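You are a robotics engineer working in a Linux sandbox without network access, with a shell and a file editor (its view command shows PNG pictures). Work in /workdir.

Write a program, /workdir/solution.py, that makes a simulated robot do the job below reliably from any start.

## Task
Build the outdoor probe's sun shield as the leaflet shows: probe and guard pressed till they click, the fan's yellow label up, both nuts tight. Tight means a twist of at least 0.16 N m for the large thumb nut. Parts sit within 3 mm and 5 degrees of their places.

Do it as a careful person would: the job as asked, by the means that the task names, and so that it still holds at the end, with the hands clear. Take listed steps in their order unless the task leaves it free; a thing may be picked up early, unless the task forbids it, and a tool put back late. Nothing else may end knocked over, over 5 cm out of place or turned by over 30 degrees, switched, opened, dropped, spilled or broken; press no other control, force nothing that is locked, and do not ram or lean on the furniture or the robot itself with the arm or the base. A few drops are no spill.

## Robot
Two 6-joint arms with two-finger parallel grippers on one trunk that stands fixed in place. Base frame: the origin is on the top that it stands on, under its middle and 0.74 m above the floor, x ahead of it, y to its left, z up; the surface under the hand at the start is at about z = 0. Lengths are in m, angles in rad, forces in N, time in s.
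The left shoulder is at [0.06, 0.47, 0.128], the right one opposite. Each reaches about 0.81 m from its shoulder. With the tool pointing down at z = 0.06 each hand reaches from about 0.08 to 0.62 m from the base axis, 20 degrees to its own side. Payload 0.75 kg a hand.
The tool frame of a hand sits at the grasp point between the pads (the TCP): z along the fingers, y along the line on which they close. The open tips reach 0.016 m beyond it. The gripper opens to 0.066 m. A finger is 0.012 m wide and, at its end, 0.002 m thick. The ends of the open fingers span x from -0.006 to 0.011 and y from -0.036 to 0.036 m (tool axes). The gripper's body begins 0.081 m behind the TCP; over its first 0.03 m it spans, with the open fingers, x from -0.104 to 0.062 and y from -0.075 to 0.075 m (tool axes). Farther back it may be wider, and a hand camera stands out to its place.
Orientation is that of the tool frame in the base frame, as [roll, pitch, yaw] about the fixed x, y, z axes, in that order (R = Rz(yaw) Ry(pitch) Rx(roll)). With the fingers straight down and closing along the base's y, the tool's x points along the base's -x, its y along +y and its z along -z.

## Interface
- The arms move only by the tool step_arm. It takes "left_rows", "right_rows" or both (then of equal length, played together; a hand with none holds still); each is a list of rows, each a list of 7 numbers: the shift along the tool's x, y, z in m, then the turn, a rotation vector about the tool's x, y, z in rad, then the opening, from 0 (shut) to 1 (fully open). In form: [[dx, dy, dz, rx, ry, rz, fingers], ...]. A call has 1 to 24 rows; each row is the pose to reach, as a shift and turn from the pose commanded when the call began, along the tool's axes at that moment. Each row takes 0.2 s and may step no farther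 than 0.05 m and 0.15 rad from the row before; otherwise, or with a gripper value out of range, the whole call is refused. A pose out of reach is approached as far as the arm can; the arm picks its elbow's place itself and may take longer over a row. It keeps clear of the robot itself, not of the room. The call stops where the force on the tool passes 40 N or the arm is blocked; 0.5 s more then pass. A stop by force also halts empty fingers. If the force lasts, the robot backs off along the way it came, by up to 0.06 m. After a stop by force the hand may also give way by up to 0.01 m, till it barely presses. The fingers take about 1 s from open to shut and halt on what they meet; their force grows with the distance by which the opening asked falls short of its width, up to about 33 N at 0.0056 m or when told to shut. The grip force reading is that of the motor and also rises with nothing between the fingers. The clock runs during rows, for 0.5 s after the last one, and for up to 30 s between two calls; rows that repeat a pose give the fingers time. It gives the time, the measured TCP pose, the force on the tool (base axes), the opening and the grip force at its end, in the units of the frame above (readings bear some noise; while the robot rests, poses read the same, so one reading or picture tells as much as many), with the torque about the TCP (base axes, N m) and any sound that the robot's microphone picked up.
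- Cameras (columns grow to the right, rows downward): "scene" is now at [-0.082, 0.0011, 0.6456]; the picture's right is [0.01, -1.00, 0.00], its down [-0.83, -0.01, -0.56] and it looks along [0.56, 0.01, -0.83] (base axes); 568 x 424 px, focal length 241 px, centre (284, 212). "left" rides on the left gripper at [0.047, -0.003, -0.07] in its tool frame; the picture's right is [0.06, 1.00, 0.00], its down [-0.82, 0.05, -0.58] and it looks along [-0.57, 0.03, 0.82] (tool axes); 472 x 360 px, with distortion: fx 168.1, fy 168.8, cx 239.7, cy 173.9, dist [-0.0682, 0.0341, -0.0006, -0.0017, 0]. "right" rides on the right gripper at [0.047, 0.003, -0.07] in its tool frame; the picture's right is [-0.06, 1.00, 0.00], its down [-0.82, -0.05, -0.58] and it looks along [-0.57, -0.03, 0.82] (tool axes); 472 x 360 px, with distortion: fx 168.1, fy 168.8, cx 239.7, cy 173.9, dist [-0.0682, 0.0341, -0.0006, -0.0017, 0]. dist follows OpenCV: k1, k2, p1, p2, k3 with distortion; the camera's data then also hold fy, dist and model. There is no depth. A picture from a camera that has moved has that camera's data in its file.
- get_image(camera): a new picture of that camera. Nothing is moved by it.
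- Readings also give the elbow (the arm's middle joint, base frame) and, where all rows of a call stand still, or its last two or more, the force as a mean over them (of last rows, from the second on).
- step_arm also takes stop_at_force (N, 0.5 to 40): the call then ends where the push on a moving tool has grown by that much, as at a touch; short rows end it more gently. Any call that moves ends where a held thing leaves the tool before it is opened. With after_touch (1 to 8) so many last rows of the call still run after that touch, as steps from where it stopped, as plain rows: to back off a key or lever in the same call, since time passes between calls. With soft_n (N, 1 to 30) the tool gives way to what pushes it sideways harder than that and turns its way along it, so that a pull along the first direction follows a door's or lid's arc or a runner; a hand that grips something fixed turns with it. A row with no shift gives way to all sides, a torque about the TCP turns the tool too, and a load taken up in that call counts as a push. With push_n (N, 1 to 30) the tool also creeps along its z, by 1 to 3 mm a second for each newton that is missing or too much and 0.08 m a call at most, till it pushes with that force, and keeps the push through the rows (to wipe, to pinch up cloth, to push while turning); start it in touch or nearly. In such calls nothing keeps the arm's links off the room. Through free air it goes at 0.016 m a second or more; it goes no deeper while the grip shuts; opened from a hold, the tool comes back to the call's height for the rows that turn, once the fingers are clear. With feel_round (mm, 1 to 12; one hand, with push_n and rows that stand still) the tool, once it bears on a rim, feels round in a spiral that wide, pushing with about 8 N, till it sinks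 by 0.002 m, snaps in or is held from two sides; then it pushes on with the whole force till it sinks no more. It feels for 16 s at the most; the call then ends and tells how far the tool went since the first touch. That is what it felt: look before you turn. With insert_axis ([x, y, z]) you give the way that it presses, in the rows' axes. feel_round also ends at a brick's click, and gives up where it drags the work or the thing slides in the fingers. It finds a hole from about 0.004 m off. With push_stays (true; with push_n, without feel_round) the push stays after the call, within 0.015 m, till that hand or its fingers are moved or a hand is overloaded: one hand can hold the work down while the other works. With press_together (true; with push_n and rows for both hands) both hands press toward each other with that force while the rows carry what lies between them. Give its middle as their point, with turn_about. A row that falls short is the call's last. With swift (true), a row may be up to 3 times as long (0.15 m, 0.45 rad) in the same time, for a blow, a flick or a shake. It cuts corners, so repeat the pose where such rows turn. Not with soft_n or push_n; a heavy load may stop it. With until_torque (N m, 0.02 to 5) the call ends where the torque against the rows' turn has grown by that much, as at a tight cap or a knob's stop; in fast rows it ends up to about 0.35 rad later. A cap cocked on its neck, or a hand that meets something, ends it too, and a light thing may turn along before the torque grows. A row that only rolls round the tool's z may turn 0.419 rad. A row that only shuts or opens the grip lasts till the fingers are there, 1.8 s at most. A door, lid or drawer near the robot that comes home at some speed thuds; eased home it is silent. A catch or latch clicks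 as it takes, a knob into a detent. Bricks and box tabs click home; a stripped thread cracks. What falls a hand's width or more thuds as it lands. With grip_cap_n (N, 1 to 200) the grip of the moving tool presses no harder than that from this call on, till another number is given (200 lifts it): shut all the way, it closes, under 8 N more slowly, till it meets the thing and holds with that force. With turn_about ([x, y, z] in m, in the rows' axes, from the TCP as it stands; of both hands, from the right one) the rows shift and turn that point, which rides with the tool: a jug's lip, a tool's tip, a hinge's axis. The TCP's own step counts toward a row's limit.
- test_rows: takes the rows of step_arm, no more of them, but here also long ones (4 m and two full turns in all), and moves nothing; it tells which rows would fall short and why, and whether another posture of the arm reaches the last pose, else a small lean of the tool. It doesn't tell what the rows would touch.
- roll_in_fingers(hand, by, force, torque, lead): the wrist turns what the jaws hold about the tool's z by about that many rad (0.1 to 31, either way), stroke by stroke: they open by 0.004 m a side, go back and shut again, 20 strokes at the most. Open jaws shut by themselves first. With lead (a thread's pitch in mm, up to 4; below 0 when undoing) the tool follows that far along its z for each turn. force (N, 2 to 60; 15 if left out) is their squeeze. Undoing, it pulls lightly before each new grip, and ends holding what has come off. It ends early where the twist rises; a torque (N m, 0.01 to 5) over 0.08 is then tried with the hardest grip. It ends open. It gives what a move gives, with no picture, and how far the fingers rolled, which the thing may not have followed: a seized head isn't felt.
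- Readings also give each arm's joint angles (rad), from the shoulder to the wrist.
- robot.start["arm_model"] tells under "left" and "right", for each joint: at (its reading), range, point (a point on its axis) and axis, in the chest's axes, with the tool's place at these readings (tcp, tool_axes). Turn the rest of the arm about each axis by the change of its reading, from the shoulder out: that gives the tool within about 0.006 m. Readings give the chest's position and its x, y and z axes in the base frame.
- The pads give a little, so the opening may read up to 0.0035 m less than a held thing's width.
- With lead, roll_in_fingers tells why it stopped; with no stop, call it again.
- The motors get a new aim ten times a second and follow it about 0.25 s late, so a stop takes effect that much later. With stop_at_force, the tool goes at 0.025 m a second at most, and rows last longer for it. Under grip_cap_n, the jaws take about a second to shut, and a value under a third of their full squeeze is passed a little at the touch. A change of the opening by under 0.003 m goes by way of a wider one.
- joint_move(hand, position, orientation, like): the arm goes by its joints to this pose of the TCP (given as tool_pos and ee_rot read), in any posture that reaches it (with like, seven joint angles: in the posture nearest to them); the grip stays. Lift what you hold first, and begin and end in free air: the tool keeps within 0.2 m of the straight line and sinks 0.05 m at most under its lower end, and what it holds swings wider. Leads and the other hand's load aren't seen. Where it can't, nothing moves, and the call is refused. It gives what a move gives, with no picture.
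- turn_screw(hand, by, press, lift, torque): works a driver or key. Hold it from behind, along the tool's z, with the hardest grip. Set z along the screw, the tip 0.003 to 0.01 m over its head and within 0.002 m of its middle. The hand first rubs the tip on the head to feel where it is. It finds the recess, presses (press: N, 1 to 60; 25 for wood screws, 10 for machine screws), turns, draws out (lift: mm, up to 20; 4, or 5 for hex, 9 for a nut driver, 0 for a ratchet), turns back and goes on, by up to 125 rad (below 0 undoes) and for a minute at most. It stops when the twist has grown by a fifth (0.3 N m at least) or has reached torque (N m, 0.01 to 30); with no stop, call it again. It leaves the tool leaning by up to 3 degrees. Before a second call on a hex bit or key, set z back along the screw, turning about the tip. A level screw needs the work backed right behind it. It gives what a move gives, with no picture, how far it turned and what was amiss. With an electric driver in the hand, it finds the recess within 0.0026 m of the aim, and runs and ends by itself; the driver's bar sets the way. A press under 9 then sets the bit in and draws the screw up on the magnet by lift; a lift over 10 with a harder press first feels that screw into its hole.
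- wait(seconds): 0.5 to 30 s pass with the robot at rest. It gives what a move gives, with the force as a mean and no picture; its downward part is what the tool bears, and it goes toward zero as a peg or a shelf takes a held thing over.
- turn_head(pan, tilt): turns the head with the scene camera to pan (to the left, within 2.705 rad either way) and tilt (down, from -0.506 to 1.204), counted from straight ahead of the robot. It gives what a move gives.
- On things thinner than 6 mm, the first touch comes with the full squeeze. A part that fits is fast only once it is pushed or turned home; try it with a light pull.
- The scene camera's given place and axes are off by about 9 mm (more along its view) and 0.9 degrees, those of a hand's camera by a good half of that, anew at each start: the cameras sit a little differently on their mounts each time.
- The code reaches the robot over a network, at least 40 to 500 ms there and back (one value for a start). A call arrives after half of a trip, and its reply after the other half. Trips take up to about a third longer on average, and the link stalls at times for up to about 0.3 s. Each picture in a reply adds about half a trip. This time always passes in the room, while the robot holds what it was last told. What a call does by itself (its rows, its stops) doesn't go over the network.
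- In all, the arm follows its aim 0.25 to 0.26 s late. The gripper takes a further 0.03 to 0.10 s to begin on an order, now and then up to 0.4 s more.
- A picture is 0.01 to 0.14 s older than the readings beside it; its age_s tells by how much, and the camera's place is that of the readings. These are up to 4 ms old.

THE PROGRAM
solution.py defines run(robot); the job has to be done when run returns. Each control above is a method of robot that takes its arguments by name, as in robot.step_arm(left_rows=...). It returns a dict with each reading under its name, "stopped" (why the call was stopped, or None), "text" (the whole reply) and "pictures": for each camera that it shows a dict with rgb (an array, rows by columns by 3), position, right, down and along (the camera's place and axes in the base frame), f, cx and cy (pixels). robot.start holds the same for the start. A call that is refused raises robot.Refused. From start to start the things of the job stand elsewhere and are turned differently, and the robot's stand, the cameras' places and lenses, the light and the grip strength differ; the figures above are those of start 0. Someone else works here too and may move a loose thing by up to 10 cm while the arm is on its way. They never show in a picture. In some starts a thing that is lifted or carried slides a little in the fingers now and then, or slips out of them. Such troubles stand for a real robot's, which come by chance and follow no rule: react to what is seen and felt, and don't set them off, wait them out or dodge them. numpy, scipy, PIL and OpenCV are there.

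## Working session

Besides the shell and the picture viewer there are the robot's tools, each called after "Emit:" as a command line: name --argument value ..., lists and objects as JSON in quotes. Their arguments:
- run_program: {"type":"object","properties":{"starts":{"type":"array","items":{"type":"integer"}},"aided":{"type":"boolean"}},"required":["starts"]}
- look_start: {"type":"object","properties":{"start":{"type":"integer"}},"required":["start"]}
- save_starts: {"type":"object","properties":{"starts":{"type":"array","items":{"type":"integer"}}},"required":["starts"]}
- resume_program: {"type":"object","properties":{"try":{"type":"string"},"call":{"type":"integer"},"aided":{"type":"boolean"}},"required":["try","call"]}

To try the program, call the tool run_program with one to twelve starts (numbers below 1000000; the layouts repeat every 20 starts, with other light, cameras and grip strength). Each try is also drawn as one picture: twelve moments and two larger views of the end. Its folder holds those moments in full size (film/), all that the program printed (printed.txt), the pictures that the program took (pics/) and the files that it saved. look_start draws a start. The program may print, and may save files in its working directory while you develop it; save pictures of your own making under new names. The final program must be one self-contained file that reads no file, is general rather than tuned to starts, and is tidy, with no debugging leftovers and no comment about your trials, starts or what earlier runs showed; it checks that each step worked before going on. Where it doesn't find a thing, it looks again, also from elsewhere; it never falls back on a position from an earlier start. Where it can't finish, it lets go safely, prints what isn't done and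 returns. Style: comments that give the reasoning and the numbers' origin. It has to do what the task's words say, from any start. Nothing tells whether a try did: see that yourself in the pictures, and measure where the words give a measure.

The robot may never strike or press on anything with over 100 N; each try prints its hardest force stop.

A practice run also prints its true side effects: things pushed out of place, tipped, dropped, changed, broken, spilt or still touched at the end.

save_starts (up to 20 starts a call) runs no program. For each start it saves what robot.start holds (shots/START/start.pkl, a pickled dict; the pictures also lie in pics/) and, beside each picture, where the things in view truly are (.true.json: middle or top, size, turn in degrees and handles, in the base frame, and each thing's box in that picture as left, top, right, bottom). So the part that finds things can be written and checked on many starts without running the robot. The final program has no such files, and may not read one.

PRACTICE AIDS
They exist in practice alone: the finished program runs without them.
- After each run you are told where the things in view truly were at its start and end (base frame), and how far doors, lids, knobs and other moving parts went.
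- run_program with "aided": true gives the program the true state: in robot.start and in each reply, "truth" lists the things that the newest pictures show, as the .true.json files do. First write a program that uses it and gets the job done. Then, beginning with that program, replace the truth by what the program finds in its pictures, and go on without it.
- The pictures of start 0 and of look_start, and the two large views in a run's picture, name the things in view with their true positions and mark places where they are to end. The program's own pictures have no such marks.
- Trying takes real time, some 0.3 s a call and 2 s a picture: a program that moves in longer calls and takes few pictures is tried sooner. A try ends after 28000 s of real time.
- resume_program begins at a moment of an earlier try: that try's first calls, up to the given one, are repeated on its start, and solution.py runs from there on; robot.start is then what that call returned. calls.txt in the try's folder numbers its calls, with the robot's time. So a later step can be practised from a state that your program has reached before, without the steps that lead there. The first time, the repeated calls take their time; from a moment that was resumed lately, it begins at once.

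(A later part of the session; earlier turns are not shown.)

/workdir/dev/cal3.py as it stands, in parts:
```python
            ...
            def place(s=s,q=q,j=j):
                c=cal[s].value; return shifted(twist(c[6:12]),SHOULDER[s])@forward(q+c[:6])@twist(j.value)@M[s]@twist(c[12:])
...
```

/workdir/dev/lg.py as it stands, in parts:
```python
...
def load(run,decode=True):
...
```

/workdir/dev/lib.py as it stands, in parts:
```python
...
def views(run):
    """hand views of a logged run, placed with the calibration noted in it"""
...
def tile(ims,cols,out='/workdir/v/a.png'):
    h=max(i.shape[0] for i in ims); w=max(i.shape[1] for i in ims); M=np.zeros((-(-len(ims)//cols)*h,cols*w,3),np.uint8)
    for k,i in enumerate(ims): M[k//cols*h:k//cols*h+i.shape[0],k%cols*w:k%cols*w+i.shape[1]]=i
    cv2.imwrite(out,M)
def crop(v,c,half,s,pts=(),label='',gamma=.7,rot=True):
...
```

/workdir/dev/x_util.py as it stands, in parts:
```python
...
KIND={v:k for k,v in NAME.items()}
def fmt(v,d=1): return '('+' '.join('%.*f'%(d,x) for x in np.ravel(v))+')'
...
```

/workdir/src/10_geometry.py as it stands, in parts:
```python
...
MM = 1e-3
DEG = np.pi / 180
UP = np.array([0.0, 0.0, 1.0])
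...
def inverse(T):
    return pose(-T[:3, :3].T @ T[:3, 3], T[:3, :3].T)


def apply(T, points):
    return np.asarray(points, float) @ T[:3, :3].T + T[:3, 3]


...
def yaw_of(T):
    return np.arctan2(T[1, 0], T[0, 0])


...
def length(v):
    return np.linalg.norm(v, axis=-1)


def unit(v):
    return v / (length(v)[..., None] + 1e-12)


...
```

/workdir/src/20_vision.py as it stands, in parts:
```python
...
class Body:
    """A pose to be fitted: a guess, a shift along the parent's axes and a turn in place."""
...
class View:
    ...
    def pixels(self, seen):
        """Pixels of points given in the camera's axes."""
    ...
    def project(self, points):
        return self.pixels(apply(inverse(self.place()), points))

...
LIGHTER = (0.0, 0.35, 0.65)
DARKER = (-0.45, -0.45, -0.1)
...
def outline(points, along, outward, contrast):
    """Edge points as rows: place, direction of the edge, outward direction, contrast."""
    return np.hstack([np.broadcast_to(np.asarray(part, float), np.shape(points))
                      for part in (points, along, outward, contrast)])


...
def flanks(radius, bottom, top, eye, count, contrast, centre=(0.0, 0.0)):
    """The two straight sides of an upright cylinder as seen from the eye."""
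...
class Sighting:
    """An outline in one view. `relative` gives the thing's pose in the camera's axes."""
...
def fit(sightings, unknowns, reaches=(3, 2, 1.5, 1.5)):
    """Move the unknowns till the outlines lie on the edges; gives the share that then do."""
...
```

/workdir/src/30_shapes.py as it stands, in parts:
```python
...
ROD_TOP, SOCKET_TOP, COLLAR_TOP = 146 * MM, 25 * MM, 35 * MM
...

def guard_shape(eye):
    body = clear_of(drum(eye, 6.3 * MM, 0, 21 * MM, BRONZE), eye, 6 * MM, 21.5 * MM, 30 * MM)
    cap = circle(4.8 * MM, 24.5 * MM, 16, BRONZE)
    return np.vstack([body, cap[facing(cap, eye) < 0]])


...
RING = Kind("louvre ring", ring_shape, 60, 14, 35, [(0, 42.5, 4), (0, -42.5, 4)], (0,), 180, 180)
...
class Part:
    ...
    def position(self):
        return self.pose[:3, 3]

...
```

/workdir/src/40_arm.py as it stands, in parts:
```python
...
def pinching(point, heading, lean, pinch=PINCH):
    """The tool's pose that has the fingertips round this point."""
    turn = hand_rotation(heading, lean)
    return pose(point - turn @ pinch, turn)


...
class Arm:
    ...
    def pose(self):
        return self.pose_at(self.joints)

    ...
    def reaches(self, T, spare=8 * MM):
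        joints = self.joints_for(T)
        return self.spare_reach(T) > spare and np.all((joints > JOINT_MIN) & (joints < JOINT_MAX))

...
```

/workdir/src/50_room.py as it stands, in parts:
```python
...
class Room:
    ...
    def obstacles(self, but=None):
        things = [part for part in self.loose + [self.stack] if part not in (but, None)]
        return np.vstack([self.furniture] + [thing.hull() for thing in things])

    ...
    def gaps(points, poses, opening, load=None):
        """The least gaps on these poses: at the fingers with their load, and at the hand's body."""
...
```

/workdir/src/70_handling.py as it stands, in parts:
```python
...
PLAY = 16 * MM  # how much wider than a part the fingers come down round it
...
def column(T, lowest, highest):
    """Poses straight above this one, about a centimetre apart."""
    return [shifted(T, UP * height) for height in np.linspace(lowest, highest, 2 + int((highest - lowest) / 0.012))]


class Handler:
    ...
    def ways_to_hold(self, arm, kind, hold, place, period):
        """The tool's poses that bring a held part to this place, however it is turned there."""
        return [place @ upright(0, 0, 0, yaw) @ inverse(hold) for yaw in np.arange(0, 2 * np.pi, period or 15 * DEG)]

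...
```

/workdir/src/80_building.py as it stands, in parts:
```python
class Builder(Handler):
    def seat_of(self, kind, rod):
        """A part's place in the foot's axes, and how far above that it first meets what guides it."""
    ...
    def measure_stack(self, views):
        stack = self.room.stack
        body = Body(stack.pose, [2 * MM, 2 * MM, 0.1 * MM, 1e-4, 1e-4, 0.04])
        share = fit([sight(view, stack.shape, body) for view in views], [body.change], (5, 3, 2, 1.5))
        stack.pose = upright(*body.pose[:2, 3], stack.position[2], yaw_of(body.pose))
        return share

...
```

```bash
cd /workdir; cat src/50_room.py src/70_handling.py src/80_building.py
```

```text
# ----------------------------------------------------------------------------
# The shield as far as it is built
# ----------------------------------------------------------------------------

PLATE_THICKNESS, PLATE_TOP = 3 * MM, 14 * MM


class Stack:
    """The foot and what is on it. The foot is loose, so its pose is measured afresh for each part."""

    def __init__(self, place):
        self.pose = place
        self.fitted = []  # parts, with poses in the foot's axes
        self.levels = [COLLAR_TOP, COLLAR_TOP]  # how high each rod is filled

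    @property
    def position(self):
        return self.pose[:3, 3]

    def hull(self):
        rods = [hoop(3 * MM, height, rod) for rod in RODS for height in np.arange(ROD_TOP, 12 * MM, -8 * MM)]
        foot = [hoop(65 * MM, 4 * MM), hoop(65 * MM, 12 * MM), hoop(45 * MM, 12 * MM), hoop(10.5 * MM, SOCKET_TOP)]
        return apply(self.pose, np.vstack(rods + foot + [part.hull() for part in self.fitted]))

    def shape(self, eye):
        plates = [part for part in self.fitted if part.kind in PLATES]
        if not plates:
            edges = foot_shape(eye)
        else:
            top = plates[-1]
            below = clear_of(drum(eye, 65 * MM, 0, 11.2 * MM, DARKER, count=80), eye, 62 * MM,
                             plates[0].position[2], top.position[2] + 8 * MM)
            rim = circle(60 * MM, top.position[2] + 6.4 * MM, 80, LIGHTER)
            rim = rim[(facing(rim, eye, 55 * DEG) > 0.08) & (facing(rim, eye) < 0)]
            edges = np.vstack([below, rim])
            for rod in RODS:
                edges = clear_of(edges, eye, 4.2 * MM, 0, ROD_TOP, rod)
            edges = np.vstack([edges, rods_shape(eye, min(self.levels) + 3 * MM)])
        for part in self.fitted:
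            if part.kind not in PLATES:
                edges = clear_of(edges, eye, part.kind.radius + MM, part.position[2],
                                 part.position[2] + part.kind.height + MM, part.position[:2])
        return edges


# ----------------------------------------------------------------------------
# What is where, and ways for the hands that keep clear of it
# ----------------------------------------------------------------------------

def gap_to(points, boxes):
    """The least distance from any of the points to any of the boxes; below 0 inside."""
    beyond = np.maximum(boxes[:, 0] - points[:, None], points[:, None] - boxes[:, 1])
    return np.min(length(np.maximum(beyond, 0)) + np.minimum(beyond.max(2), 0), initial=1.0)


BODY_CORNERS = np.vstack([grid(*box.T) for box in BODY_BOXES])


class Room:
    def __init__(self):
        self.loose, self.stack = [], None
        self.furniture = np.vstack([hoop(0.05, height)[::3] for height in np.arange(0, 0.4, 0.02)])  # the trunk

    def obstacles(self, but=None):
        things = [part for part in self.loose + [self.stack] if part not in (but, None)]
        return np.vstack([self.furniture] + [thing.hull() for thing in things])

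    @staticmethod
    def gaps(points, poses, opening, load=None):
        """The least gaps on these poses: at the fingers with their load, and at the hand's body."""
        fingers, at_fingers, at_body = finger_boxes(opening), 1.0, 1.0
        for T in poses:
            near = apply(inverse(T), points)
            near = near[np.all((near > (-0.145, -0.135, -0.23)) & (near < (0.1, 0.135, 0.09)), 1)]
            at_fingers = min(at_fingers, gap_to(near, fingers))
            at_body = min(at_body, gap_to(near, BODY_BOXES), apply(T, BODY_CORNERS)[:, 2].min() - 8 * MM)
            if load is not None:
                kind, hold = load
                near = apply(inverse(hold), near)
                at_fingers = min(at_fingers, gap_to(np.c_[length(near[:, :2]), near[:, 2]],
                                                    np.array([[(-1, 0), (kind.radius, kind.height)]])))
        return np.array([at_fingers, at_body - 6 * MM])  # the body's shape is less well known

    def ease(self, arm, points, poses, opening):
        """How well a straight way down suits an arm (more is better), or None if it cannot go it."""
        if not (arm.reaches(poses[0]) and arm.reaches(poses[-1])):
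            return None
        gaps = self.gaps(points, poses, opening)
        if gaps.min() < 0:
            return None
        return np.minimum(gaps, (6 * MM, 15 * MM)) @ (2, 1) - 1.5 * MM * abs(arm.joints_for(poses[0])[5])

    def travel(self, arm, goal):
        """Up, across and down to the goal, by the lowest way that keeps 2 cm from everything."""
        points, ways = self.obstacles(), []
        load = arm.load and (arm.load.kind, arm.hold)
        opening = max(arm.opening, arm.fingers)
        enough = min(0.02, self.gaps(points, [arm.goal, goal], opening, load).min() - MM)
        for height in (0.0, 0.075, 0.11, 0.15, 0.19, 0.22):
            if height == 0 and apart(arm.goal, goal)[0] > 0.03:
                continue
            up, over = arm.raised(arm.goal, height), arm.raised(goal, height)
            way = arm.line(arm.goal, up, 0.025) + arm.sweep(up, over) + arm.line(over, goal, 0.02)
            fine = [T for a, b in zip([arm.goal] + way, way) for T in arm.line(a, b, 0.015)]
            ways.append((self.gaps(points, fine, opening, load).min(), way))
            if ways[-1][0] >= enough:
                break
        gap, way = max(ways, key=lambda way: way[0])
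        if gap < min(enough, 6 * MM):
            raise Setback("no free way for the hand")
        arm.trim = np.zeros(3)
        if not arm.play(way):
            raise Setback("the arm was stopped on its way")


# ----------------------------------------------------------------------------
# Taking parts up and setting them down
# ----------------------------------------------------------------------------

PLAY = 16 * MM  # how much wider than a part the fingers come down round it
HOVER = 22 * MM  # how far above a part's top they stop for a look


def column(T, lowest, highest):
    """Poses straight above this one, about a centimetre apart."""
    return [shifted(T, UP * height) for height in np.linspace(lowest, highest, 2 + int((highest - lowest) / 0.012))]


class Handler:
    def __init__(self, robot):
        self.robot = robot
        self.left, self.right = Arm(robot, "left"), Arm(robot, "right")
        self.room = Room()

    def park(self, arm):
        """Straight ahead of its own shoulder, an arm is out of the other's way and out of sight."""
        rest = pose(SHOULDER[arm.side] + (0.28, 0, 0.11), hand_rotation(0))
        if apart(arm.goal, rest)[0] > 0.02:
            self.room.travel(arm, rest)

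    def go(self, arm, goal):
        self.park(self.right if arm is self.left else self.left)
        self.room.travel(arm, goal)
        self.check_load(arm)

    def check_load(self, arm):
        if arm.load is not None and arm.opening < 0.6 * arm.load.kind.width:
            kind, arm.load = arm.load.kind, None
            raise Setback(f"the {kind.name} is not in the fingers")

    def best_grasp(self, arm, part, suits):
        kind, points, options = part.kind, self.room.obstacles(but=part), []
        headings = yaw_of(part.pose) + np.arange(0, 2 * np.pi, kind.square_on or 15 * DEG)
        for rank, lean in enumerate(kind.leans):
            for grip in kind.grips:
                for heading in headings:
                    grasp = pinching(apply(part.pose, grip), heading, lean)
                    ease = self.room.ease(arm, points, column(grasp, 0, kind.height + HOVER - grip[2]), kind.width + PLAY)
                    if ease is not None:
                        options.append((ease - 3 * MM * rank, grasp))
        for _, grasp in sorted(options, key=lambda option: -option[0]):
            if suits(inverse(grasp) @ part.pose):
                return grasp
        return None

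    def locate(self, part, view):
        kind, camera = part.kind, inverse(view.place())
        edges = kind.shape(inverse(camera @ part.pose)[:3, 3])
        shifts = grid(span(10 * MM, MM), span(10 * MM, MM), [0])
        best = shifts[np.argmax(edge_score(view, camera @ part.pose, edges, shifts @ camera[:3, :3].T))]
        body = Body(shifted(part.pose, best), [3 * MM, 3 * MM, 0.4 * MM, 1e-4, 1e-4, 0.1 if kind.period else 1e-4])
        share = fit([sight(view, kind.shape, body)], [body.change])
        if share < 0.5:
            raise Setback(f"the {kind.name} is not where it was")
        part.pose = body.pose

    def take(self, arm, part, grasp):
        kind = part.kind
        hold = inverse(grasp) @ part.pose
        arm.fingers = WIDEST
        self.go(arm, arm.raised(grasp, part.position[2] + kind.height + HOVER))
        self.locate(part, arm.look())
        arm.fingers = kind.width + PLAY
        if not arm.sink_to(part.pose @ inverse(hold)):
            raise Setback(f"the fingers do not get round the {kind.name}")
        arm.grip(0)
        arm.load, arm.hold = part, inverse(arm.pose) @ part.pose
        arm.hold[1, 3] = hold[1, 3]  # the jaws draw it to their middle
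        self.room.loose.remove(part)
        self.check_load(arm)

    def measure_hold(self, arm, view):
        kind = arm.load.kind
        # What slides in the fingers stays between them and swings about their tips.
        swing = Body(pose(PINCH), [2 * MM, 0.5 * MM, 2 * MM, 0.02, 0.08, 0.02])
        hold = pose(-PINCH) @ arm.hold
        share = fit([Sighting(view, kind.shape, lambda: inverse(arm.mount.pose) @ swing.pose @ hold, [swing.change])],
                    [swing.change])
        arm.hold = swing.pose @ hold
        return share

    def ways_to_hold(self, arm, kind, hold, place, period):
        """The tool's poses that bring a held part to this place, however it is turned there."""
        return [place @ upright(0, 0, 0, yaw) @ inverse(hold) for yaw in np.arange(0, 2 * np.pi, period or 15 * DEG)]

    def let_go(self, arm, away, play=8 * MM):
        part, arm.load = arm.load, None
        arm.grip(part.kind.width + play)
        arm.play(arm.line(arm.goal, shifted(arm.goal, UP * 0.012), 4 * MM)
                 + arm.line(shifted(arm.goal, UP * 0.012), shifted(arm.goal, UP * away), 0.015))
        return part

    def free_spots(self):
        spots = grid(np.arange(0.14, 0.32, 0.01), np.arange(-0.1, 0.1, 0.01), [0])
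        points = self.room.obstacles()
        room = np.array([length(points[:, :2] - spot[:2]).min() for spot in spots])
        spots = spots[np.argsort(-np.minimum(room, 0.07) + 0.1 * abs(spots[:, 1]) + (spots[:, 0] > 0.195))]
        return spots[:8]

    def set_down(self, arm):
        kind, points, options = arm.load.kind, self.room.obstacles(), []
        for spot in self.free_spots():
            for goal in self.ways_to_hold(arm, kind, arm.hold, pose(spot), 0):
                ease = self.room.ease(arm, points, column(goal, 0, 0.05), kind.width + PLAY)
                if ease is not None:
                    options.append((ease, goal))
            if options:
                break
        else:
            raise Setback("no free place on the table")
        goal = max(options, key=lambda option: option[0])[1]
        place = goal @ arm.hold
        self.go(arm, shifted(goal, UP * 0.03))
        self.measure_hold(arm, arm.look())
        arm.sink_to(place @ inverse(arm.hold), arm.hold[:3, 3], 0.4 * MM)
        standing = arm.pose @ arm.hold
        part = self.let_go(arm, kind.height + 0.01, PLAY)
        part.pose = upright(*standing[:2, 3], place[2, 3], yaw_of(standing))
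        self.room.loose.append(part)
        return part


class Builder(Handler):
    def seat_of(self, kind, rod):
        """A part's place in the foot's axes, and how far above that it first meets what guides it."""
        level = self.room.stack.levels[rod]
        if kind is PROBE:
            return upright(0, 0, SOCKET_TOP - 6 * MM), 6 * MM
        if kind is GUARD:
            return upright(0, 0, SOCKET_TOP + 18 * MM), 19 * MM
        if kind is FAN:
            return upright(0, 0, level), 10 * MM
        if kind in PLATES:
            return upright(0, 0, level + PLATE_THICKNESS - PLATE_TOP), ROD_TOP - level
        return upright(*RODS[rod], level), ROD_TOP - level

    def best_way_on(self, kind, rod, hold):
        arm, points, options = self.left, self.room.obstacles(), []
        seat, entry = self.seat_of(kind, rod)
        for short in (0, 5 * MM, 10 * MM):
            for goal in self.ways_to_hold(arm, kind, hold, self.room.stack.pose @ seat, kind.period):
                ease = self.room.ease(arm, points, column(goal, short, entry + 15 * MM), kind.width + 6 * MM)
                if ease is not None:
                    options.append((ease - short / 3, inverse(self.room.stack.pose) @ goal @ hold, short))
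        return max(options, key=lambda option: option[0])[1:] if options else None

    def measure_stack(self, views):
        stack = self.room.stack
        body = Body(stack.pose, [2 * MM, 2 * MM, 0.1 * MM, 1e-4, 1e-4, 0.04])
        share = fit([sight(view, stack.shape, body) for view in views], [body.change], (5, 3, 2, 1.5))
        stack.pose = upright(*body.pose[:2, 3], stack.position[2], yaw_of(body.pose))
        return share

    def fetch(self, kind, rod):
        for _ in range(2):
            part = min((p for p in self.room.loose if p.kind is kind), key=lambda p: length(p.position - SHOULDER["left"]))
            grasp = self.best_grasp(self.left, part, lambda hold: self.best_way_on(kind, rod, hold))
            if grasp is not None:
                return self.take(self.left, part, grasp)
            grasp = self.best_grasp(self.right, part, lambda hold: True)
            if grasp is None:
                break
            self.take(self.right, part, grasp)
            self.set_down(self.right)
        raise Setback(f"no way to take the {kind.name}")

    def put_on(self, kind, rod):
        arm, stack = self.left, self.room.stack
        entry = self.seat_of(kind, rod)[1]
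        seat, short = self.best_way_on(kind, rod, arm.hold)
        def above(height):
            return shifted(stack.pose @ seat @ inverse(arm.hold), UP * height)
        self.go(arm, above(entry + 20 * MM))
        arm.heard = ""
        for nudge in [(0, 0), (0, 0), (1.2, 0), (-1.2, 0), (0, 1.2), (0, -1.2)]:
            view = arm.look()
            h0 = arm.hold; p0 = stack.pose
            s1 = self.measure_hold(arm, view)
            s2 = 0 if kind in PLATES else self.measure_stack([view])
            point, nudge = arm.hold[:3, 3], np.r_[nudge, 0] * MM
            arm.sink_to(shifted(above(entry + 2 * MM), nudge), point)
            e0 = arm.miss(above(entry), point)
            on = arm.sink_to(shifted(above(entry - 5 * MM), nudge), point, 2 * MM, 0)
            print(kind.name[:7], '%.2f %.2f' % (s1, s2), 'hold', fmt((arm.hold - h0)[:3, 3] * 1e3), '%.1f' % (apart(arm.hold, h0)[1] / DEG), 'stk', fmt((stack.pose - p0)[:2, 3] * 1e3), fmt(e0 * 1e3), fmt(arm.miss(above(entry), point) * 1e3), on)
            self.check_load(arm)
            if on:
                break
            arm.trim[2] = 0
            arm.slide(above(entry + 20 * MM), 5 * MM)
        else:
            raise Setback(f"the {kind.name} does not go on")
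        if kind is NUT:
            return
        if kind in (PROBE, GUARD):
            if "snap" not in arm.heard:
                arm.sink_to(above(3 * MM), point, MM, 0)
            txt = '   %s F%s %s' % (fmt(arm.miss(above(0), point) * 1e3), fmt(arm.force), "snap" in arm.heard)
            for newtons in (6, 9, 12, 16, 20, 25):
                if "snap" in arm.heard:
                    break
                arm.press(newtons, point)
                txt += '\n     %d %s F%s %s' % (newtons, fmt(arm.miss(above(0), point) * 1e3), fmt(arm.force), extra(arm.reply))
            arm.press(0)
        else:
            arm.slide(above(min(short + 8 * MM, entry - 5 * MM)), 6 * MM)
            ok = arm.sink_to(above(short), point, MM, 0)
            txt = '   %s %s F%s' % (ok, fmt(arm.miss(above(0), point) * 1e3), fmt(arm.force))
        part = self.let_go(arm, ROD_TOP + 0.02 - apply(arm.pose, PINCH)[2], 6 * MM)
        part.pose = seat
        stack.fitted.append(part)
        if kind in PLATES:
            stack.levels = [level + PLATE_THICKNESS for level in stack.levels]
        elif kind in (SHORT, LONG):
            stack.levels[rod] += kind.height
        view = self.look_at_stack(); p0 = stack.pose
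        s = self.measure_stack([view])
        c = apply(stack.pose @ seat, (0, 0, kind.height / 2))
        print(txt, 'after %.2f' % s, fmt((stack.pose - p0)[:2, 3] * 1e3), '%.1f' % (apart(stack.pose, p0)[1] / DEG), 'true', rel(near(self.robot, NAME[kind], c), c), 'foot', rel(near(self.robot, 'shield foot', c), stack.position + UP * .073))

    def look_at_stack(self, aside=0.0):
        """From above the rods' tops and square to their line, both stand clear between the fingers."""
        arm, stack = self.left, self.room.stack
        bearing = arm.bearing(stack.position)
        heading = bearing + wrap(yaw_of(stack.pose) + np.pi / 2 - bearing, np.pi) + aside
        arm.fingers = WIDEST
        self.go(arm, pinching(stack.position + rot_z(heading) @ (-0.015, 0, ROD_TOP + 0.025), heading, 12 * DEG))
        return arm.look()


STEPS = ([(PROBE, 0), (GUARD, 0)] + 3 * [(RING, 0), (SHORT, 0), (SHORT, 1)]
         + [(DECK, 0), (FAN, 0), (LONG, 0), (LONG, 1), (ROOF, 0), (NUT, 0), (NUT, 1)])
```

```bash
cd /workdir; cat dev/x_util.py dev/x_aided.py dev/rec.py dev/lib.py dev/lg.py dev/cal4.py tools/build.sh; ls runs
```

```text
import pickle,glob,os
NAME={SHORT:'short spacer',LONG:'long spacer',PROBE:'long probe',GUARD:'sintered probe guard',NUT:'large thumb nut',RING:'louvre ring',DECK:'fan deck',ROOF:'shield roof',FAN:'small fan',FOOT:'shield foot'}
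KIND={v:k for k,v in NAME.items()}
def fmt(v,d=1): return '('+' '.join('%.*f'%(d,x) for x in np.ravel(v))+')'
def extra(o): return ' | '.join(l for l in o['text'].split('\n') if not re.match('left_|right_|chest|head|time|left joints allow|right joints allow',l))
def near(robot,name,p):
    c=[t for t in robot.truth or [] if t['name']==name]
    return min(c,key=lambda t:length(np.subtract(t['centre'],p))) if c else None
def rel(t,p): return 'none' if t is None else fmt((np.subtract(t['centre'],p))*1e3)+'T%d'%t['tilt']
class _P(pickle.Pickler):
    def persistent_id(s,o):
        if isinstance(o,Kind): return 'K'+NAME[o]
        if type(o).__name__=='_Rec': return 'R'
        if isinstance(o,View): return 'V'
        if isinstance(o,type) and globals().get(o.__name__) is o and o is not Rotation: return 'C'+o.__name__
def checkpoint(b,tag):
    r=b.robot; o=r.wait(seconds=0.5)
    with open('ck_%.1f_%.4f_%d_%s.pkl'%(o['time_s'],o['left_tool_pos'][0],r.n,tag),'wb') as f: _P(f).dump((b,tag))
def restore(robot):
    o=robot.start
    if o['time_s']==0: return None,None
    class U(pickle.Unpickler):
        def persistent_load(s,p): return robot if p=='R' else None if p=='V' else KIND[p[1:]] if p[0]=='K' else globals()[p[1:]]
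    c=min(sorted(glob.glob('/workdir/runs/*/ck_*.pkl'))[::-1],key=lambda f:abs(float(f.split('ck_')[1].split('_')[0])-o['time_s'])+1000*abs(float(f.split('ck_')[1].split('_')[1])-o['left_tool_pos'][0]))
    print('restored',c[14:],o['time_s'],o['left_tool_pos'][0]); b,tag=U(open(c,'rb')).load()
    for a in (b.left,b.right): robot.note('cal',side=a.side,errors=a.errors.value,mount=a.mount.change.value)
    return b,tag

def sync(b):
    for t in b.robot.truth:
        if t['name'] not in KIND: continue
        k=KIND[t['name']]; P=upright(*t['centre'][:2],t['foot_top_z'][0],t['yaw']*DEG)
        if k is FOOT:
            if b.room.stack is None: b.room.stack=Stack(P)
        elif P[2,3]<.01 and not any(p.kind is k and length(p.position-P[:3,3])<.008 for p in b.room.loose): b.room.loose.append(Part(k,P))
def setup(robot):
    b=Builder(robot); C=pickle.load(open('/workdir/dev/cals.pkl','rb'))
    b.room.furniture=np.vstack([b.room.furniture,grid(np.arange(.2,.63,.015),[-.375,-.39,-.41,-.43],[.086]),grid(np.arange(.2,.63,.015),[-.38],[.02,.05])]+[grid([.535+z*.25],np.arange(-.13,.37,.015),[z]) for z in np.arange(0,.3,.02)])
    for a in (b.left,b.right):
        a.errors.value,a.mount.change.value=C[tuple(robot.start['left_tool_pos']),a.side]; a.aim_at_reading(); robot.note('cal',side=a.side,errors=a.errors.value,mount=a.mount.change.value)
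    sync(b); b.park(b.left); b.park(b.right)
    for pan,tilt in ((1.3,1.0),(-1.3,.8),(-2.3,1.0)): robot.turn_head(pan=pan,tilt=tilt); robot.get_image(camera='scene'); sync(b)
    robot.turn_head(pan=0.2,tilt=1.0)
    print(len(b.room.loose),b.measure_stack([b.look_at_stack(-.5),b.look_at_stack(.5)])); sync(b); return b
def run(robot):
    b,first=restore(robot)
    if b is None: b,first=setup(robot),0
    for i in range(int(first),len(STEPS)):
        kind,rod=STEPS[i]; checkpoint(b,i)
        if kind is NUT: return
        for attempt in range(3):
            try: b.fetch(kind,rod); break
            except Setback as e:
                print('SETBACK',e); b.room.loose=[p for p in b.room.loose if p.kind is not kind]; b.park(b.left); b.park(b.right)
                for pan,tilt in ((1.3,1.0),(-1.3,.8),(.2,1.0)): robot.turn_head(pan=pan,tilt=tilt); robot.get_image(camera='scene'); sync(b)
        b.put_on(kind,rod)


# ---- development recorder ----
import pickle as _pk, time as _tm, traceback as _tb
np.set_printoptions(precision=4, suppress=True, linewidth=200)
class _Rec:
    def __init__(s, robot):
        s._r = robot; s.start = robot.start; s.Refused = robot.Refused; s.n = 0; s.truth = robot.start.get('truth')
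        s._f = open('log.pkl', 'wb'); s._put('start', {}, robot.start)
    def _put(s, name, kw, o):
        o = dict(o); o['pictures'] = {k: {**v, 'rgb': cv2.imencode('.png', v['rgb'])[1]} for k, v in o.get('pictures', {}).items()}
        _pk.dump((name, kw, o), s._f); s._f.flush()
    def note(s, tag, **kw): _pk.dump(('note', dict(kw, tag=tag), {}), s._f); s._f.flush()
    def __getattr__(s, name):
        f = getattr(s._r, name)
        def call(**kw):
            o = f(**kw); s.n += 1; s._put(name, kw, o); s.truth = o.get('truth', s.truth); return o
        return call
_run = run
def run(robot):
    global REC
    REC = _Rec(robot); t = _tm.time()
    try: _run(REC)
    except Exception as e: print('CRASH', repr(e), [(f.name, f.lineno) for f in _tb.extract_tb(e.__traceback__)[1:]])
    finally: print('real %.0f s cpu %.0f s' % (_tm.time() - t, _tm.process_time()))
import sys,pickle,glob,os,time; sys.path.insert(0,'/workdir/dev'); import lg
for f in sorted(glob.glob('/workdir/src/*.py')): exec(compile(open(f).read(),f,'exec'))
np.set_printoptions(precision=1,suppress=True,linewidth=220,formatter={'float':lambda x:'%5.1f'%x})
def fmt(v,d=1): return '('+' '.join('%.*f'%(d,x) for x in np.ravel(v))+')'
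def views(run):
    """hand views of a logged run, placed with the calibration noted in it"""
    L=lg.load(run)
    class R: start=L[0][2]
    A={s:Arm(R,s) for s in MOUNT}; V=[]; note={}; n=0
    for name,kw,o in L[1:]:
        if name=='note':
            if kw['tag']=='cal': A[kw['side']].errors.value=kw['errors'].copy(); A[kw['side']].mount.change.value=kw['mount'].copy()
            else: note=kw
            continue
        n+=1
        if 'left_tool_pos' in o:
            for a in A.values(): a.note(o)
        if name=='get_image' and kw['camera'] in A:
            a=A[kw['camera']]; v=a.view_of(o['pictures'][a.side]); v.arm=a; v.note=note; v.tag=note.get('tag'); v.truth=o.get('truth'); v.n=n; v.run=run; v.tool=a.pose; V.append(v); note={}
    return V
def tile(ims,cols,out='/workdir/v/a.png'):
    h=max(i.shape[0] for i in ims); w=max(i.shape[1] for i in ims); M=np.zeros((-(-len(ims)//cols)*h,cols*w,3),np.uint8)
    for k,i in enumerate(ims): M[k//cols*h:k//cols*h+i.shape[0],k%cols*w:k%cols*w+i.shape[1]]=i
    cv2.imwrite(out,M)
def crop(v,c,half,s,pts=(),label='',gamma=.7,rot=True):
    hx,hy=(half,half) if np.isscalar(half) else half
    d=-1 if rot else 1; Mx=np.array([[d*s,0,s*hx-d*s*c[0]],[0,d*s,s*hy-d*s*c[1]]],float)
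    im=cv2.warpAffine((255*(v.rgb[...,::-1]/255)**gamma).astype(np.uint8),Mx,(int(2*hx*s),int(2*hy*s)),flags=cv2.INTER_CUBIC)
    for P,col in zip(pts,[(0,0,255),(0,255,0),(255,0,0),(255,0,255)]*9):
        for p in np.reshape(P,(-1,2)):
            if np.all(abs(p)<5000): cv2.circle(im,tuple(np.round(Mx@np.r_[p,1]*8).astype(int).tolist()),8,col,-1,cv2.LINE_AA,3)
    cv2.putText(im,label,(2,11),0,.4,(0,0,255),1); return im
import pickle,cv2,glob
def load(run,decode=True):
    if not run.startswith(('/','.')): run=glob.glob('/workdir/runs/'+run)[0]
    f=open(run+'/log.pkl','rb'); out=[]
    while True:
        try: n,kw,o=pickle.load(f)
        except Exception: break
        if decode:
            for p in o.get('pictures',{}).values(): p['rgb']=cv2.imdecode(p['rgb'],1)
        out.append((n,kw,o))
    return out
# truth-based calibration from runs/007 using tool readings -> /workdir/dev/cals.pkl
import sys,pickle,glob; import lg
for f in sorted(glob.glob('/workdir/src/*.py')): exec(open(f).read())
from cal3 import plate
np.set_printoptions(precision=1,suppress=True,linewidth=220,formatter={'float':lambda x:'%5.1f'%x})
def finger(opening):
    e=np.vstack([segment((-2*MM,.2*MM,13.5*MM),(-21*MM,5.5*MM,-38.6*MM),(-.7,-.7,0),24,DARKER),segment((9*MM,2.3*MM,14.5*MM),(15.2*MM,16*MM,-16.4*MM),(.7,.7,0),24,DARKER),segment((0,0,15.9*MM),(8*MM,0,15.9*MM),(0,-.7,.7),5,DARKER)])
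    e[:,1]+=opening/2; return np.vstack([e,e*([1,-1,1]*3+[1]*3)])
OUT={}
for st in range(10):
    L=lg.load(f'007_start{st}')
    class R: start=L[0][2]
    arms={s:Arm(R,s) for s in MOUNT}; V={(s,t):[] for s in arms for t in('survey','finger')}
    for i,(n,kw,o) in enumerate(L):
        if n=='note' and kw['tag'] in('survey','finger'):
            (s,p),=L[i+1][2]['pictures'].items(); arms[s].note(L[i-1][2]); V[s,kw['tag']].append(arms[s].view_of(p))
    B=[(t['name'],Body(upright(*t['centre'][:2],t['foot_top_z'][0],t['yaw']*DEG),[.0004,.0004,.0002,1e-4,1e-4,.01])) for t in L[0][2]['truth'] if t['name'] in('louvre ring','fan deck','shield roof')]
    for s,a in arms.items():
        FS=[Sighting(v,lambda eye,v=v:finger(v.opening),lambda:inverse(a.mount.pose),[a.mount.change],False) for v in V[s,'finger'][0:3:2]]
        f=fit(FS,[a.mount.change],(16,12,8,5,3,2,1.5))
        sv=V[s,'survey']; m=cv2.dilate((np.percentile([v.rgb.max(2) for v in sv],75,axis=0)<95).astype(np.uint8),np.ones((9,9)))>0
        for v in sv: v.hidden=m
        for far,reaches in ((.4,(20,16,12,8,5)),(.6,(8,6,4,3))):
            S=[sight(v,plate(k),b) for v in sv for k,b in B if length(v.place()[:3,3]-b.pose[:3,3])<far]
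            fit(S,[a.errors],reaches)
        sh=fit(S+FS,[a.errors,a.mount.change]+[v.unknowns[2] for v in sv]+([b.change for k,b in B] if s=='left' else []),(3,2,1.5))
        print(st,s[0],'%.2f %.2f'%(f,sh),a.errors.value*1e3,a.mount.change.value*1e3)
        OUT[tuple(L[0][2]['left_tool_pos']),s]=(a.errors.value,a.mount.change.value)
pickle.dump(OUT,open('cals.pkl','wb'))
#!/bin/bash
# build.sh [extra files...] : src + extras (+ recorder if any extra is given)
cd /workdir; if [ $# -gt 0 ]; then cat src/*.py "$@" dev/rec.py > solution.py; else cat src/*.py > solution.py; fi; python -m py_compile solution.py && wc -l solution.py
002_start1
003_start0
004_start0
005_start0
005_start20
006_start1
007_start0
007_start1
007_start2
007_start3
007_start4
007_start5
007_start6
007_start7
007_start8
007_start9
008_start0
008_start2
008_start3
008_start5
009_start2
009_start5
010_start2
011_start0
011_start5
011_start6
012_start0
012_start5
012_start6
```

View /workdir/start0/pics/000_scene.png

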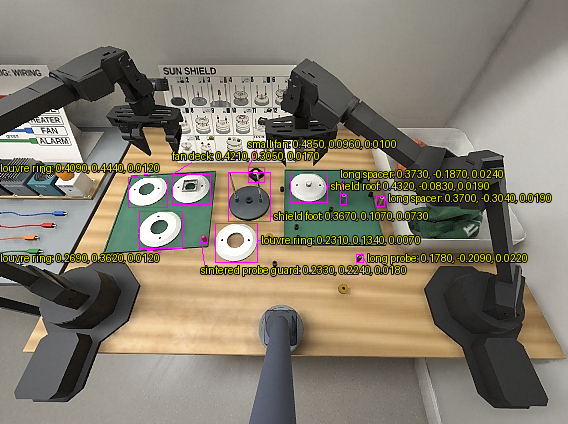

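```bash
cd /workdir; ls runs/012_start0 runs/012_start0/film runs/012_start5 runs/012_start6 v; cat runs/012_start*/printed.txt; cat shots/0/pics/*scene.true.json | head -c 2500
```

```text
runs/012_start0:
calls.txt
ck_138.9_0.3498_73_2.pkl
ck_27.5_0.3521_14_0.pkl
ck_68.0_0.3504_34_1.pkl
film
film.png
log.pkl
pics
printed.txt
solution.py

runs/012_start0/film:
00_0s.png
01_13s.png
02_27s.png
03_46s.png
04_66s.png
05_85s.png
06_104s.png
07_124s.png
08_146s.png
09_155s.png
10_164s.png
11_170s.png

runs/012_start5:
calls.txt
ck_104.8_0.3636_54_2.pkl
ck_27.5_0.3663_14_0.pkl
ck_64.8_0.3630_33_1.pkl
film
film.png
log.pkl
pics
printed.txt
solution.py

runs/012_start6:
calls.txt
ck_124.5_0.2538_70_2.pkl
ck_26.9_0.2457_14_0.pkl
ck_62.4_0.2525_34_1.pkl
film
film.png
log.pkl
pics
printed.txt
solution.py

v:
a.png
b.png
c.png
18 0.8245967741935484
probe 0.87 0.65 hold (-0.7 0.0 -1.9) 1.4 stk (0.6 -0.2) (-0.1 -0.2 1.7) (0.2 -0.3 -5.2) True
   (0.2 -0.3 0.8) F(-1.5 1.9 7.5) True after 0.87 (-0.6 0.1) 0.1 true (-0.0 0.7 0.5)T1 foot (-0.0 -0.3 0.0)T0
probe g 0.70 0.76 hold (0.7 -0.1 -1.0) 0.1 stk (0.7 0.1) (0.7 -0.5 1.9) (2.1 -1.4 0.4) False
probe g 0.95 0.78 hold (0.0 0.1 -0.2) 0.7 stk (-0.1 -0.2) (0.3 -2.8 17.2) (4.0 -7.1 0.5) False
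probe g 0.95 0.80 hold (-0.0 0.1 -0.1) 0.7 stk (-0.1 -0.0) (2.5 -5.3 19.3) (2.8 -5.5 -5.2) True
   (6.1 -7.5 5.0) F(1.1 -0.2 9.6) False
     6 (6.4 -6.8 4.9) F(-0.0 -0.4 7.0) 
     9 (7.6 -6.2 4.8) F(0.0 -0.7 9.7) 
     12 (8.4 -5.7 4.5) F(-0.5 -0.6 14.0) 
     16 (8.3 -4.8 4.1) F(0.4 -2.1 16.6) 
     20 (8.3 -4.3 3.8) F(0.5 -2.8 22.2) 
     25 (6.0 4.3 -13.5) F(6.2 -7.1 11.1)  after 0.89 (-0.5 0.5) 0.1 true (25.0 4.4 -33.5)T89 foot (0.0 -0.6 0.0)T0
SETBACK no way to take the louvre ring
SETBACK no way to take the louvre ring
SETBACK no way to take the louvre ring
CRASH TypeError('cannot unpack non-iterable NoneType object') [('run', 1160), ('put_on', 1042)]
real 171 s cpu 7 s
16 0.8196392785571143
probe 0.84 0.60 hold (-0.0 -0.2 -0.5) 1.4 stk (-0.1 0.2) (0.3 -0.2 2.3) (0.3 -0.2 -5.5) True
   (0.3 -0.2 0.5) F(-3.8 1.9 9.8) True after 0.88 (0.1 -0.1) 0.0 true (-0.6 -0.5 0.5)T1 foot (-0.6 -0.5 0.0)T0
probe g 0.95 0.79 hold (-0.1 -0.3 -1.8) 0.9 stk (0.0 -0.1) (0.1 -0.4 1.5) (-1.0 0.2 -5.1) True
   (-1.0 -0.2 3.8) F(0.2 -0.9 2.0) False
     6 (-1.4 0.5 2.0) F(1.2 -1.7 3.6) heard: snap after 0.91 (-0.4 0.3) 0.5 true (-0.2 0.2 1.5)T1 foot (-0.2 -0.8 0.0)T0
SETBACK no way to take the louvre ring
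SETBACK no way to take the louvre ring
SETBACK no way to take the louvre ring
CRASH TypeError('cannot unpack non-iterable NoneType object') [('run', 1160), ('put_on', 1042)]
real 126 s cpu 6 s
18 0.7505070993914807
probe 0.87 0.77 hold (-0.4 -0.1 0.6) 2.3 stk (0.1 0.1) (-0.0 0.5 2.0) (-0.0 -0.4 -4.5) True
   (-0.0 -0.4 1.5) F(-1.1 3.4 7.7) False
     6 (-0.0 -0.3 0.9) F(0.8 -0.3 5.8) heard: snap after 0.76 (0.2 -0.1) 0.3 true (-1.4 0.7 1.5)T3 foot (-0.4 0.7 0.0)T0
probe g 0.79 0.85 hold (-0.3 -0.0 -0.5) 1.0 stk (0.2 0.1) (2.0 0.3 1.7) (0.6 -2.1 0.5) False
probe g 1.00 0.90 hold (-0.1 0.1 -0.1) 0.4 stk (-0.2 0.3) (1.2 -2.9 17.9) (2.3 -4.8 0.3) False
probe g 0.95 0.81 hold (-0.0 -0.1 -0.0) 0.1 stk (-0.2 -0.3) (3.1 -2.8 16.5) (3.8 -4.0 -4.7) True
   (3.3 -6.6 13.1) F(-2.9 3.5 12.2) False
     6 (3.5 -5.9 13.0) F(0.5 -0.8 8.9) 
     9 (3.4 -5.7 12.9) F(1.4 -1.4 11.3) 
     12 (3.5 -5.5 12.8) F(1.4 -1.4 14.1) 
     16 (3.6 -5.0 12.5) F(0.8 -0.9 17.9) 
     20 (3.6 -4.8 12.4) F(1.3 -2.3 22.4) 
     25 (3.5 -4.5 12.3) F(2.4 -3.5 28.2)  after 0.79 (2.1 0.8) 2.9 true (20.7 -21.1 -33.5)T89 foot (-0.3 0.9 0.0)T0
SETBACK no way to take the louvre ring
SETBACK no way to take the louvre ring
SETBACK no way to take the louvre ring
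CRASH TypeError('cannot unpack non-iterable NoneType object') [('run', 1160), ('put_on', 1042)]
real 147 s cpu 7 s
{"time_s": 0.0, "things": [{"name": "shield foot", "centre": [0.367, 0.107, 0.073], "size": [0.13, 0.13, 0.146], "yaw": -90.0, "tilt": 0, "foot_top_z": [0.0, 0.146], "box": [228, 172, 270, 221]}, {"name": "louvre ring", "centre": [0.269, 0.362, 0.012], "size": [0.12, 0.117, 0.014], "yaw": 20.0, "tilt": 0, "foot_top_z": [0.005, 0.019], "box": [139, 211, 182, 248]}, {"name": "short spacer", "centre": [0.4, -0.283, 0.013], "size": [0.013, 0.013, 0.016], "yaw": 159.0, "tilt": 0, "foot_top_z": [0.005, 0.021]}, {"name": "short spacer", "centre": [0.276, -0.041, 0.013], "size": [0.013, 0.013, 0.016], "yaw": -76.0, "tilt": 0, "foot_top_z": [0.005, 0.021]}, {"name": "louvre ring", "centre": [0.231, 0.134, 0.007], "size": [0.12, 0.117, 0.014], "yaw": 90.0, "tilt": 0, "foot_top_z": [0.0, 0.014], "box": [215, 223, 257, 262]}, {"name": "short spacer", "centre": [0.34, -0.149, 0.013], "size": [0.013, 0.013, 0.016], "yaw": -76.0, "tilt": 0, "foot_top_z": [0.005, 0.021]}, {"name": "louvre ring", "centre": [0.409, 0.444, 0.012], "size": [0.12, 0.117, 0.014], "yaw": -85.0, "tilt": 0, "foot_top_z": [0.005, 0.019], "box": [128, 177, 167, 207]}, {"name": "short spacer", "centre": [0.422, 0.004, 0.008], "size": [0.013, 0.013, 0.016], "yaw": -77.0, "tilt": 0, "foot_top_z": [0.0, 0.016]}, {"name": "short spacer", "centre": [0.458, -0.261, 0.013], "size": [0.013, 0.013, 0.016], "yaw": -53.0, "tilt": 0, "foot_top_z": [0.005, 0.021]}, {"name": "fan deck", "centre": [0.421, 0.305, 0.017], "size": [0.12, 0.117, 0.024], "yaw": -85.0, "tilt": 0, "foot_top_z": [0.005, 0.029], "box": [172, 174, 210, 204]}, {"name": "small fan", "centre": [0.485, 0.096, 0.01], "size": [0.04, 0.04, 0.02], "yaw":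 47.0, "tilt": 0, "foot_top_z": [0.0, 0.02], "box": [248, 167, 264, 182]}, {"name": "shield roof", "centre": [0.432, -0.083, 0.019], "size": [0.12, 0.117, 0.028], "yaw": -90.0, "tilt": 0, "foot_top_z": [0.005, 0.034], "box": [290, 173, 327, 202]}, {"name": "long spacer", "centre": [0.37, -0.304, 0.019], "size": [0.013, 0.013, 0.038], "yaw": 140.0, "tilt": 0, "foot_top_z": [0.0, 0.038], "box": [376, 196, 384, 206]}, {"name": "long spacer", "centre": [0.373, -0.187, 0.024], "size": [0.013, 0.013, 0.038], "yaw": 149.0, "tilt": 0, "foot_top_z": [0.005, 0.043], "box": [340, 194, 346, 204]}, {"name": "long probe", "centre": [0.178, -0.209, 0.022], "size": [0.012, 0.012, 0.043], "yaw": -161.0, "tilt": 0, "foot_top_z": [0.0, 0.043], "box": [356, 254, 363, 262]}, {"name": "sintered probe guard", "centre": [0.
```

```bash
cd /workdir; cat >> dev/lib.py <<'E'
exec(open('/workdir/dev/x_util.py').read())
def load_ck(pat):
    class U(pickle.Unpickler):
        def persistent_load(s,p): return None if p in 'RV' else KIND[p[1:]] if p[0]=='K' else globals()[p[1:]]
    return U(open(sorted(glob.glob('/workdir/runs/'+pat))[-1],'rb')).load()[0]
E
cat > /tmp/a.py <<'E'
exec(open('/workdir/dev/lib.py').read())
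for st in (0,5,6):
  b=load_ck(f'012_start{st}/ck_*_2.pkl'); arm=b.left
  print('stack',fmt(b.room.stack.position*1e3),yaw_of(b.room.stack.pose)/DEG)
  for part in [p for p in b.room.loose if p.kind is RING]:
    k=part.kind; pts=b.room.obstacles(but=part)
    for grip in k.grips:
      for h in yaw_of(part.pose)+np.array([0,np.pi]):
        g=pinching(apply(part.pose,grip),h,0); c=column(g,0,.03); hold=inverse(g)@part.pose
        seat,entry=b.seat_of(k,0)
        print(fmt(part.position*1e3,0),arm.reaches(g),fmt(b.room.gaps(pts,c,k.width+PLAY)*1e3),[ (bool(arm.reaches(G)),[int(b.room.gaps(b.room.obstacles(),column(G,s,entry),k.width+.006)[j]*1e3) for j in (0,1) for s in (0,.01,.02,.03)]) for G in b.ways_to_hold(arm,k,hold,b.room.stack.pose@seat,k.period)])
    break
E
OMP_NUM_THREADS=1 python /tmp/a.py
```

```text
stack (367.0 107.6 0.0) -90.23316024027812
(269 362 5) True (83.5 85.0) [(True, [-3, -2, 0, 4, -4, -4, -4, 1]), (True, [-3, -2, 1, 4, -4, -4, -4, 1])]
(269 362 5) True (92.0 85.0) [(True, [-3, -2, 0, 4, -4, -4, -4, 1]), (True, [-3, -2, 1, 4, -4, -4, -4, 1])]
(269 362 5) True (52.4 85.0) [(True, [-3, -2, 1, 4, -4, -4, -4, 1]), (True, [-3, -2, 0, 4, -4, -4, -4, 1])]
(269 362 5) True (57.5 81.3) [(True, [-3, -2, 1, 4, -4, -4, -4, 1]), (True, [-3, -2, 0, 4, -4, -4, -4, 1])]
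stack (378.2 105.8 0.0) -89.10946542804497
(262 444 5) True (5.3 79.0) [(True, [-3, -2, 1, 4, -4, -4, -4, 1]), (True, [-3, -2, 0, 4, -4, -4, -4, 1])]
(262 444 5) True (5.3 79.0) [(True, [-3, -2, 1, 4, -4, -4, -4, 1]), (True, [-3, -2, 0, 4, -4, -4, -4, 1])]
(262 444 5) True (65.4 85.0) [(True, [-3, -2, 0, 4, -4, -4, -4, 1]), (True, [-3, -2, 1, 4, -4, -4, -4, 1])]
(262 444 5) True (71.2 83.2) [(True, [-3, -2, 0, 4, -4, -4, -4, 1]), (True, [-3, -2, 1, 4, -4, -4, -4, 1])]
stack (255.3 107.1 0.0) -9.482762876968549
(302 432 5) True (5.3 79.0) [(True, [-3, -2, 1, 4, -4, -4, -4, 1]), (True, [-3, -2, 1, 4, -4, -4, -4, 1])]
(302 432 5) True (5.3 79.0) [(True, [-3, -2, 1, 4, -4, -4, -4, 1]), (True, [-3, -2, 1, 4, -4, -4, -4, 1])]
(302 432 5) True (65.3 85.0) [(True, [-3, -2, 1, 4, -4, -4, -4, 1]), (True, [-3, -2, 1, 4, -4, -4, -4, 1])]
(302 432 5) True (71.0 83.0) [(True, [-3, -2, 1, 4, -4, -4, -4, 1]), (True, [-3, -2, 1, 4, -4, -4, -4, 1])]
```

```bash
cd /workdir; python - <<'E'
import re
p='src/30_shapes.py'; s=open(p).read()
s=s.replace('''def guard_shape(eye):''','''def seated_probe_shape(eye):
    """Against the dark foot the probe's round steel tip shows best."""
    aside = unit(np.cross(UP, eye))
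    angles = np.linspace(0.2, np.pi - 0.2, 12)[:, None]
    outward = np.cos(angles) * aside + np.sin(angles) * np.cross(unit(eye - UP * 40 * MM), aside)
    tip = outline(UP * 40.25 * MM + 2.75 * MM * outward, np.cross(outward, unit(eye - UP * 40 * MM)), outward, LIGHTER)
    return np.vstack([tip, flanks(2.75 * MM, 28 * MM, 40 * MM, eye, 6, LIGHTER),
                      flanks(5.8 * MM, 9 * MM, 23 * MM, eye, 6, DARKER)])


def guard_shape(eye):''')
open(p,'w').write(s)
E
cat > /tmp/a.py <<'E'
exec(open('/workdir/dev/lib.py').read())
ims=[]
for st in (0,5,6):
  b=load_ck(f'012_start{st}/ck_*_1.pkl'); n1=int(glob.glob(f'/workdir/runs/012_start{st}/ck_*_1.pkl')[0].split('_')[-2]); stack=b.room.stack
  V=[v for v in views(f'012_start{st}') if v.n>n1 and .008<v.opening<.014 and length(v.tool[:2,3]-stack.position[:2])<.03]
  for v in V[:2]:
    b.measure_stack([v])
    piv=Body(stack.pose@pose((0,0,SOCKET_TOP)),[.4*MM,.4*MM,.3*MM,.04,.04,1e-4]); off=pose((0,0,-5.5*MM))
    S=Sighting(v,seated_probe_shape,lambda:inverse(v.place())@piv.pose@off,[piv.change])
    sh=fit([S],[piv.change],(4,3,2,1.5))
    print(st,v.n,'%.2f'%sh,fmt(piv.change.value[:3]*1e3),fmt(piv.change.value[3:]/DEG),'tip',fmt((apply(piv.pose@off,(0,0,.043))-stack.position)*1e3),[ (t['tilt']) for t in v.truth if t['name']=='long probe'])
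    c=v.project(apply(piv.pose,(0,0,.045)))
    ims.append(crop(v,c,(30,62),4.5,[v.pixels(apply(S.relative(),S.points))],f'{st} {v.n}'))
tile(ims,5)
E
OMP_NUM_THREADS=1 python /tmp/a.py
```

```text
0 42 0.61 (-0.0 -0.1 0.0) (-1.7 0.5 0.0) tip (0.3 1.0 62.5) [1]
0 47 0.56 (0.0 0.1 -0.0) (-2.5 -0.1 -0.0) tip (-0.1 1.8 62.4) [4]
5 41 0.64 (0.0 -0.2 -0.0) (-0.4 -0.7 0.0) tip (-0.5 0.0 62.5) [1]
6 42 0.83 (0.2 0.0 -0.0) (-1.8 -1.6 -0.0) tip (-0.9 1.2 62.4) [3]
6 48 0.94 (-0.3 0.1 -0.1) (-3.3 -4.3 -0.0) tip (-3.1 2.3 62.2) [5]
```

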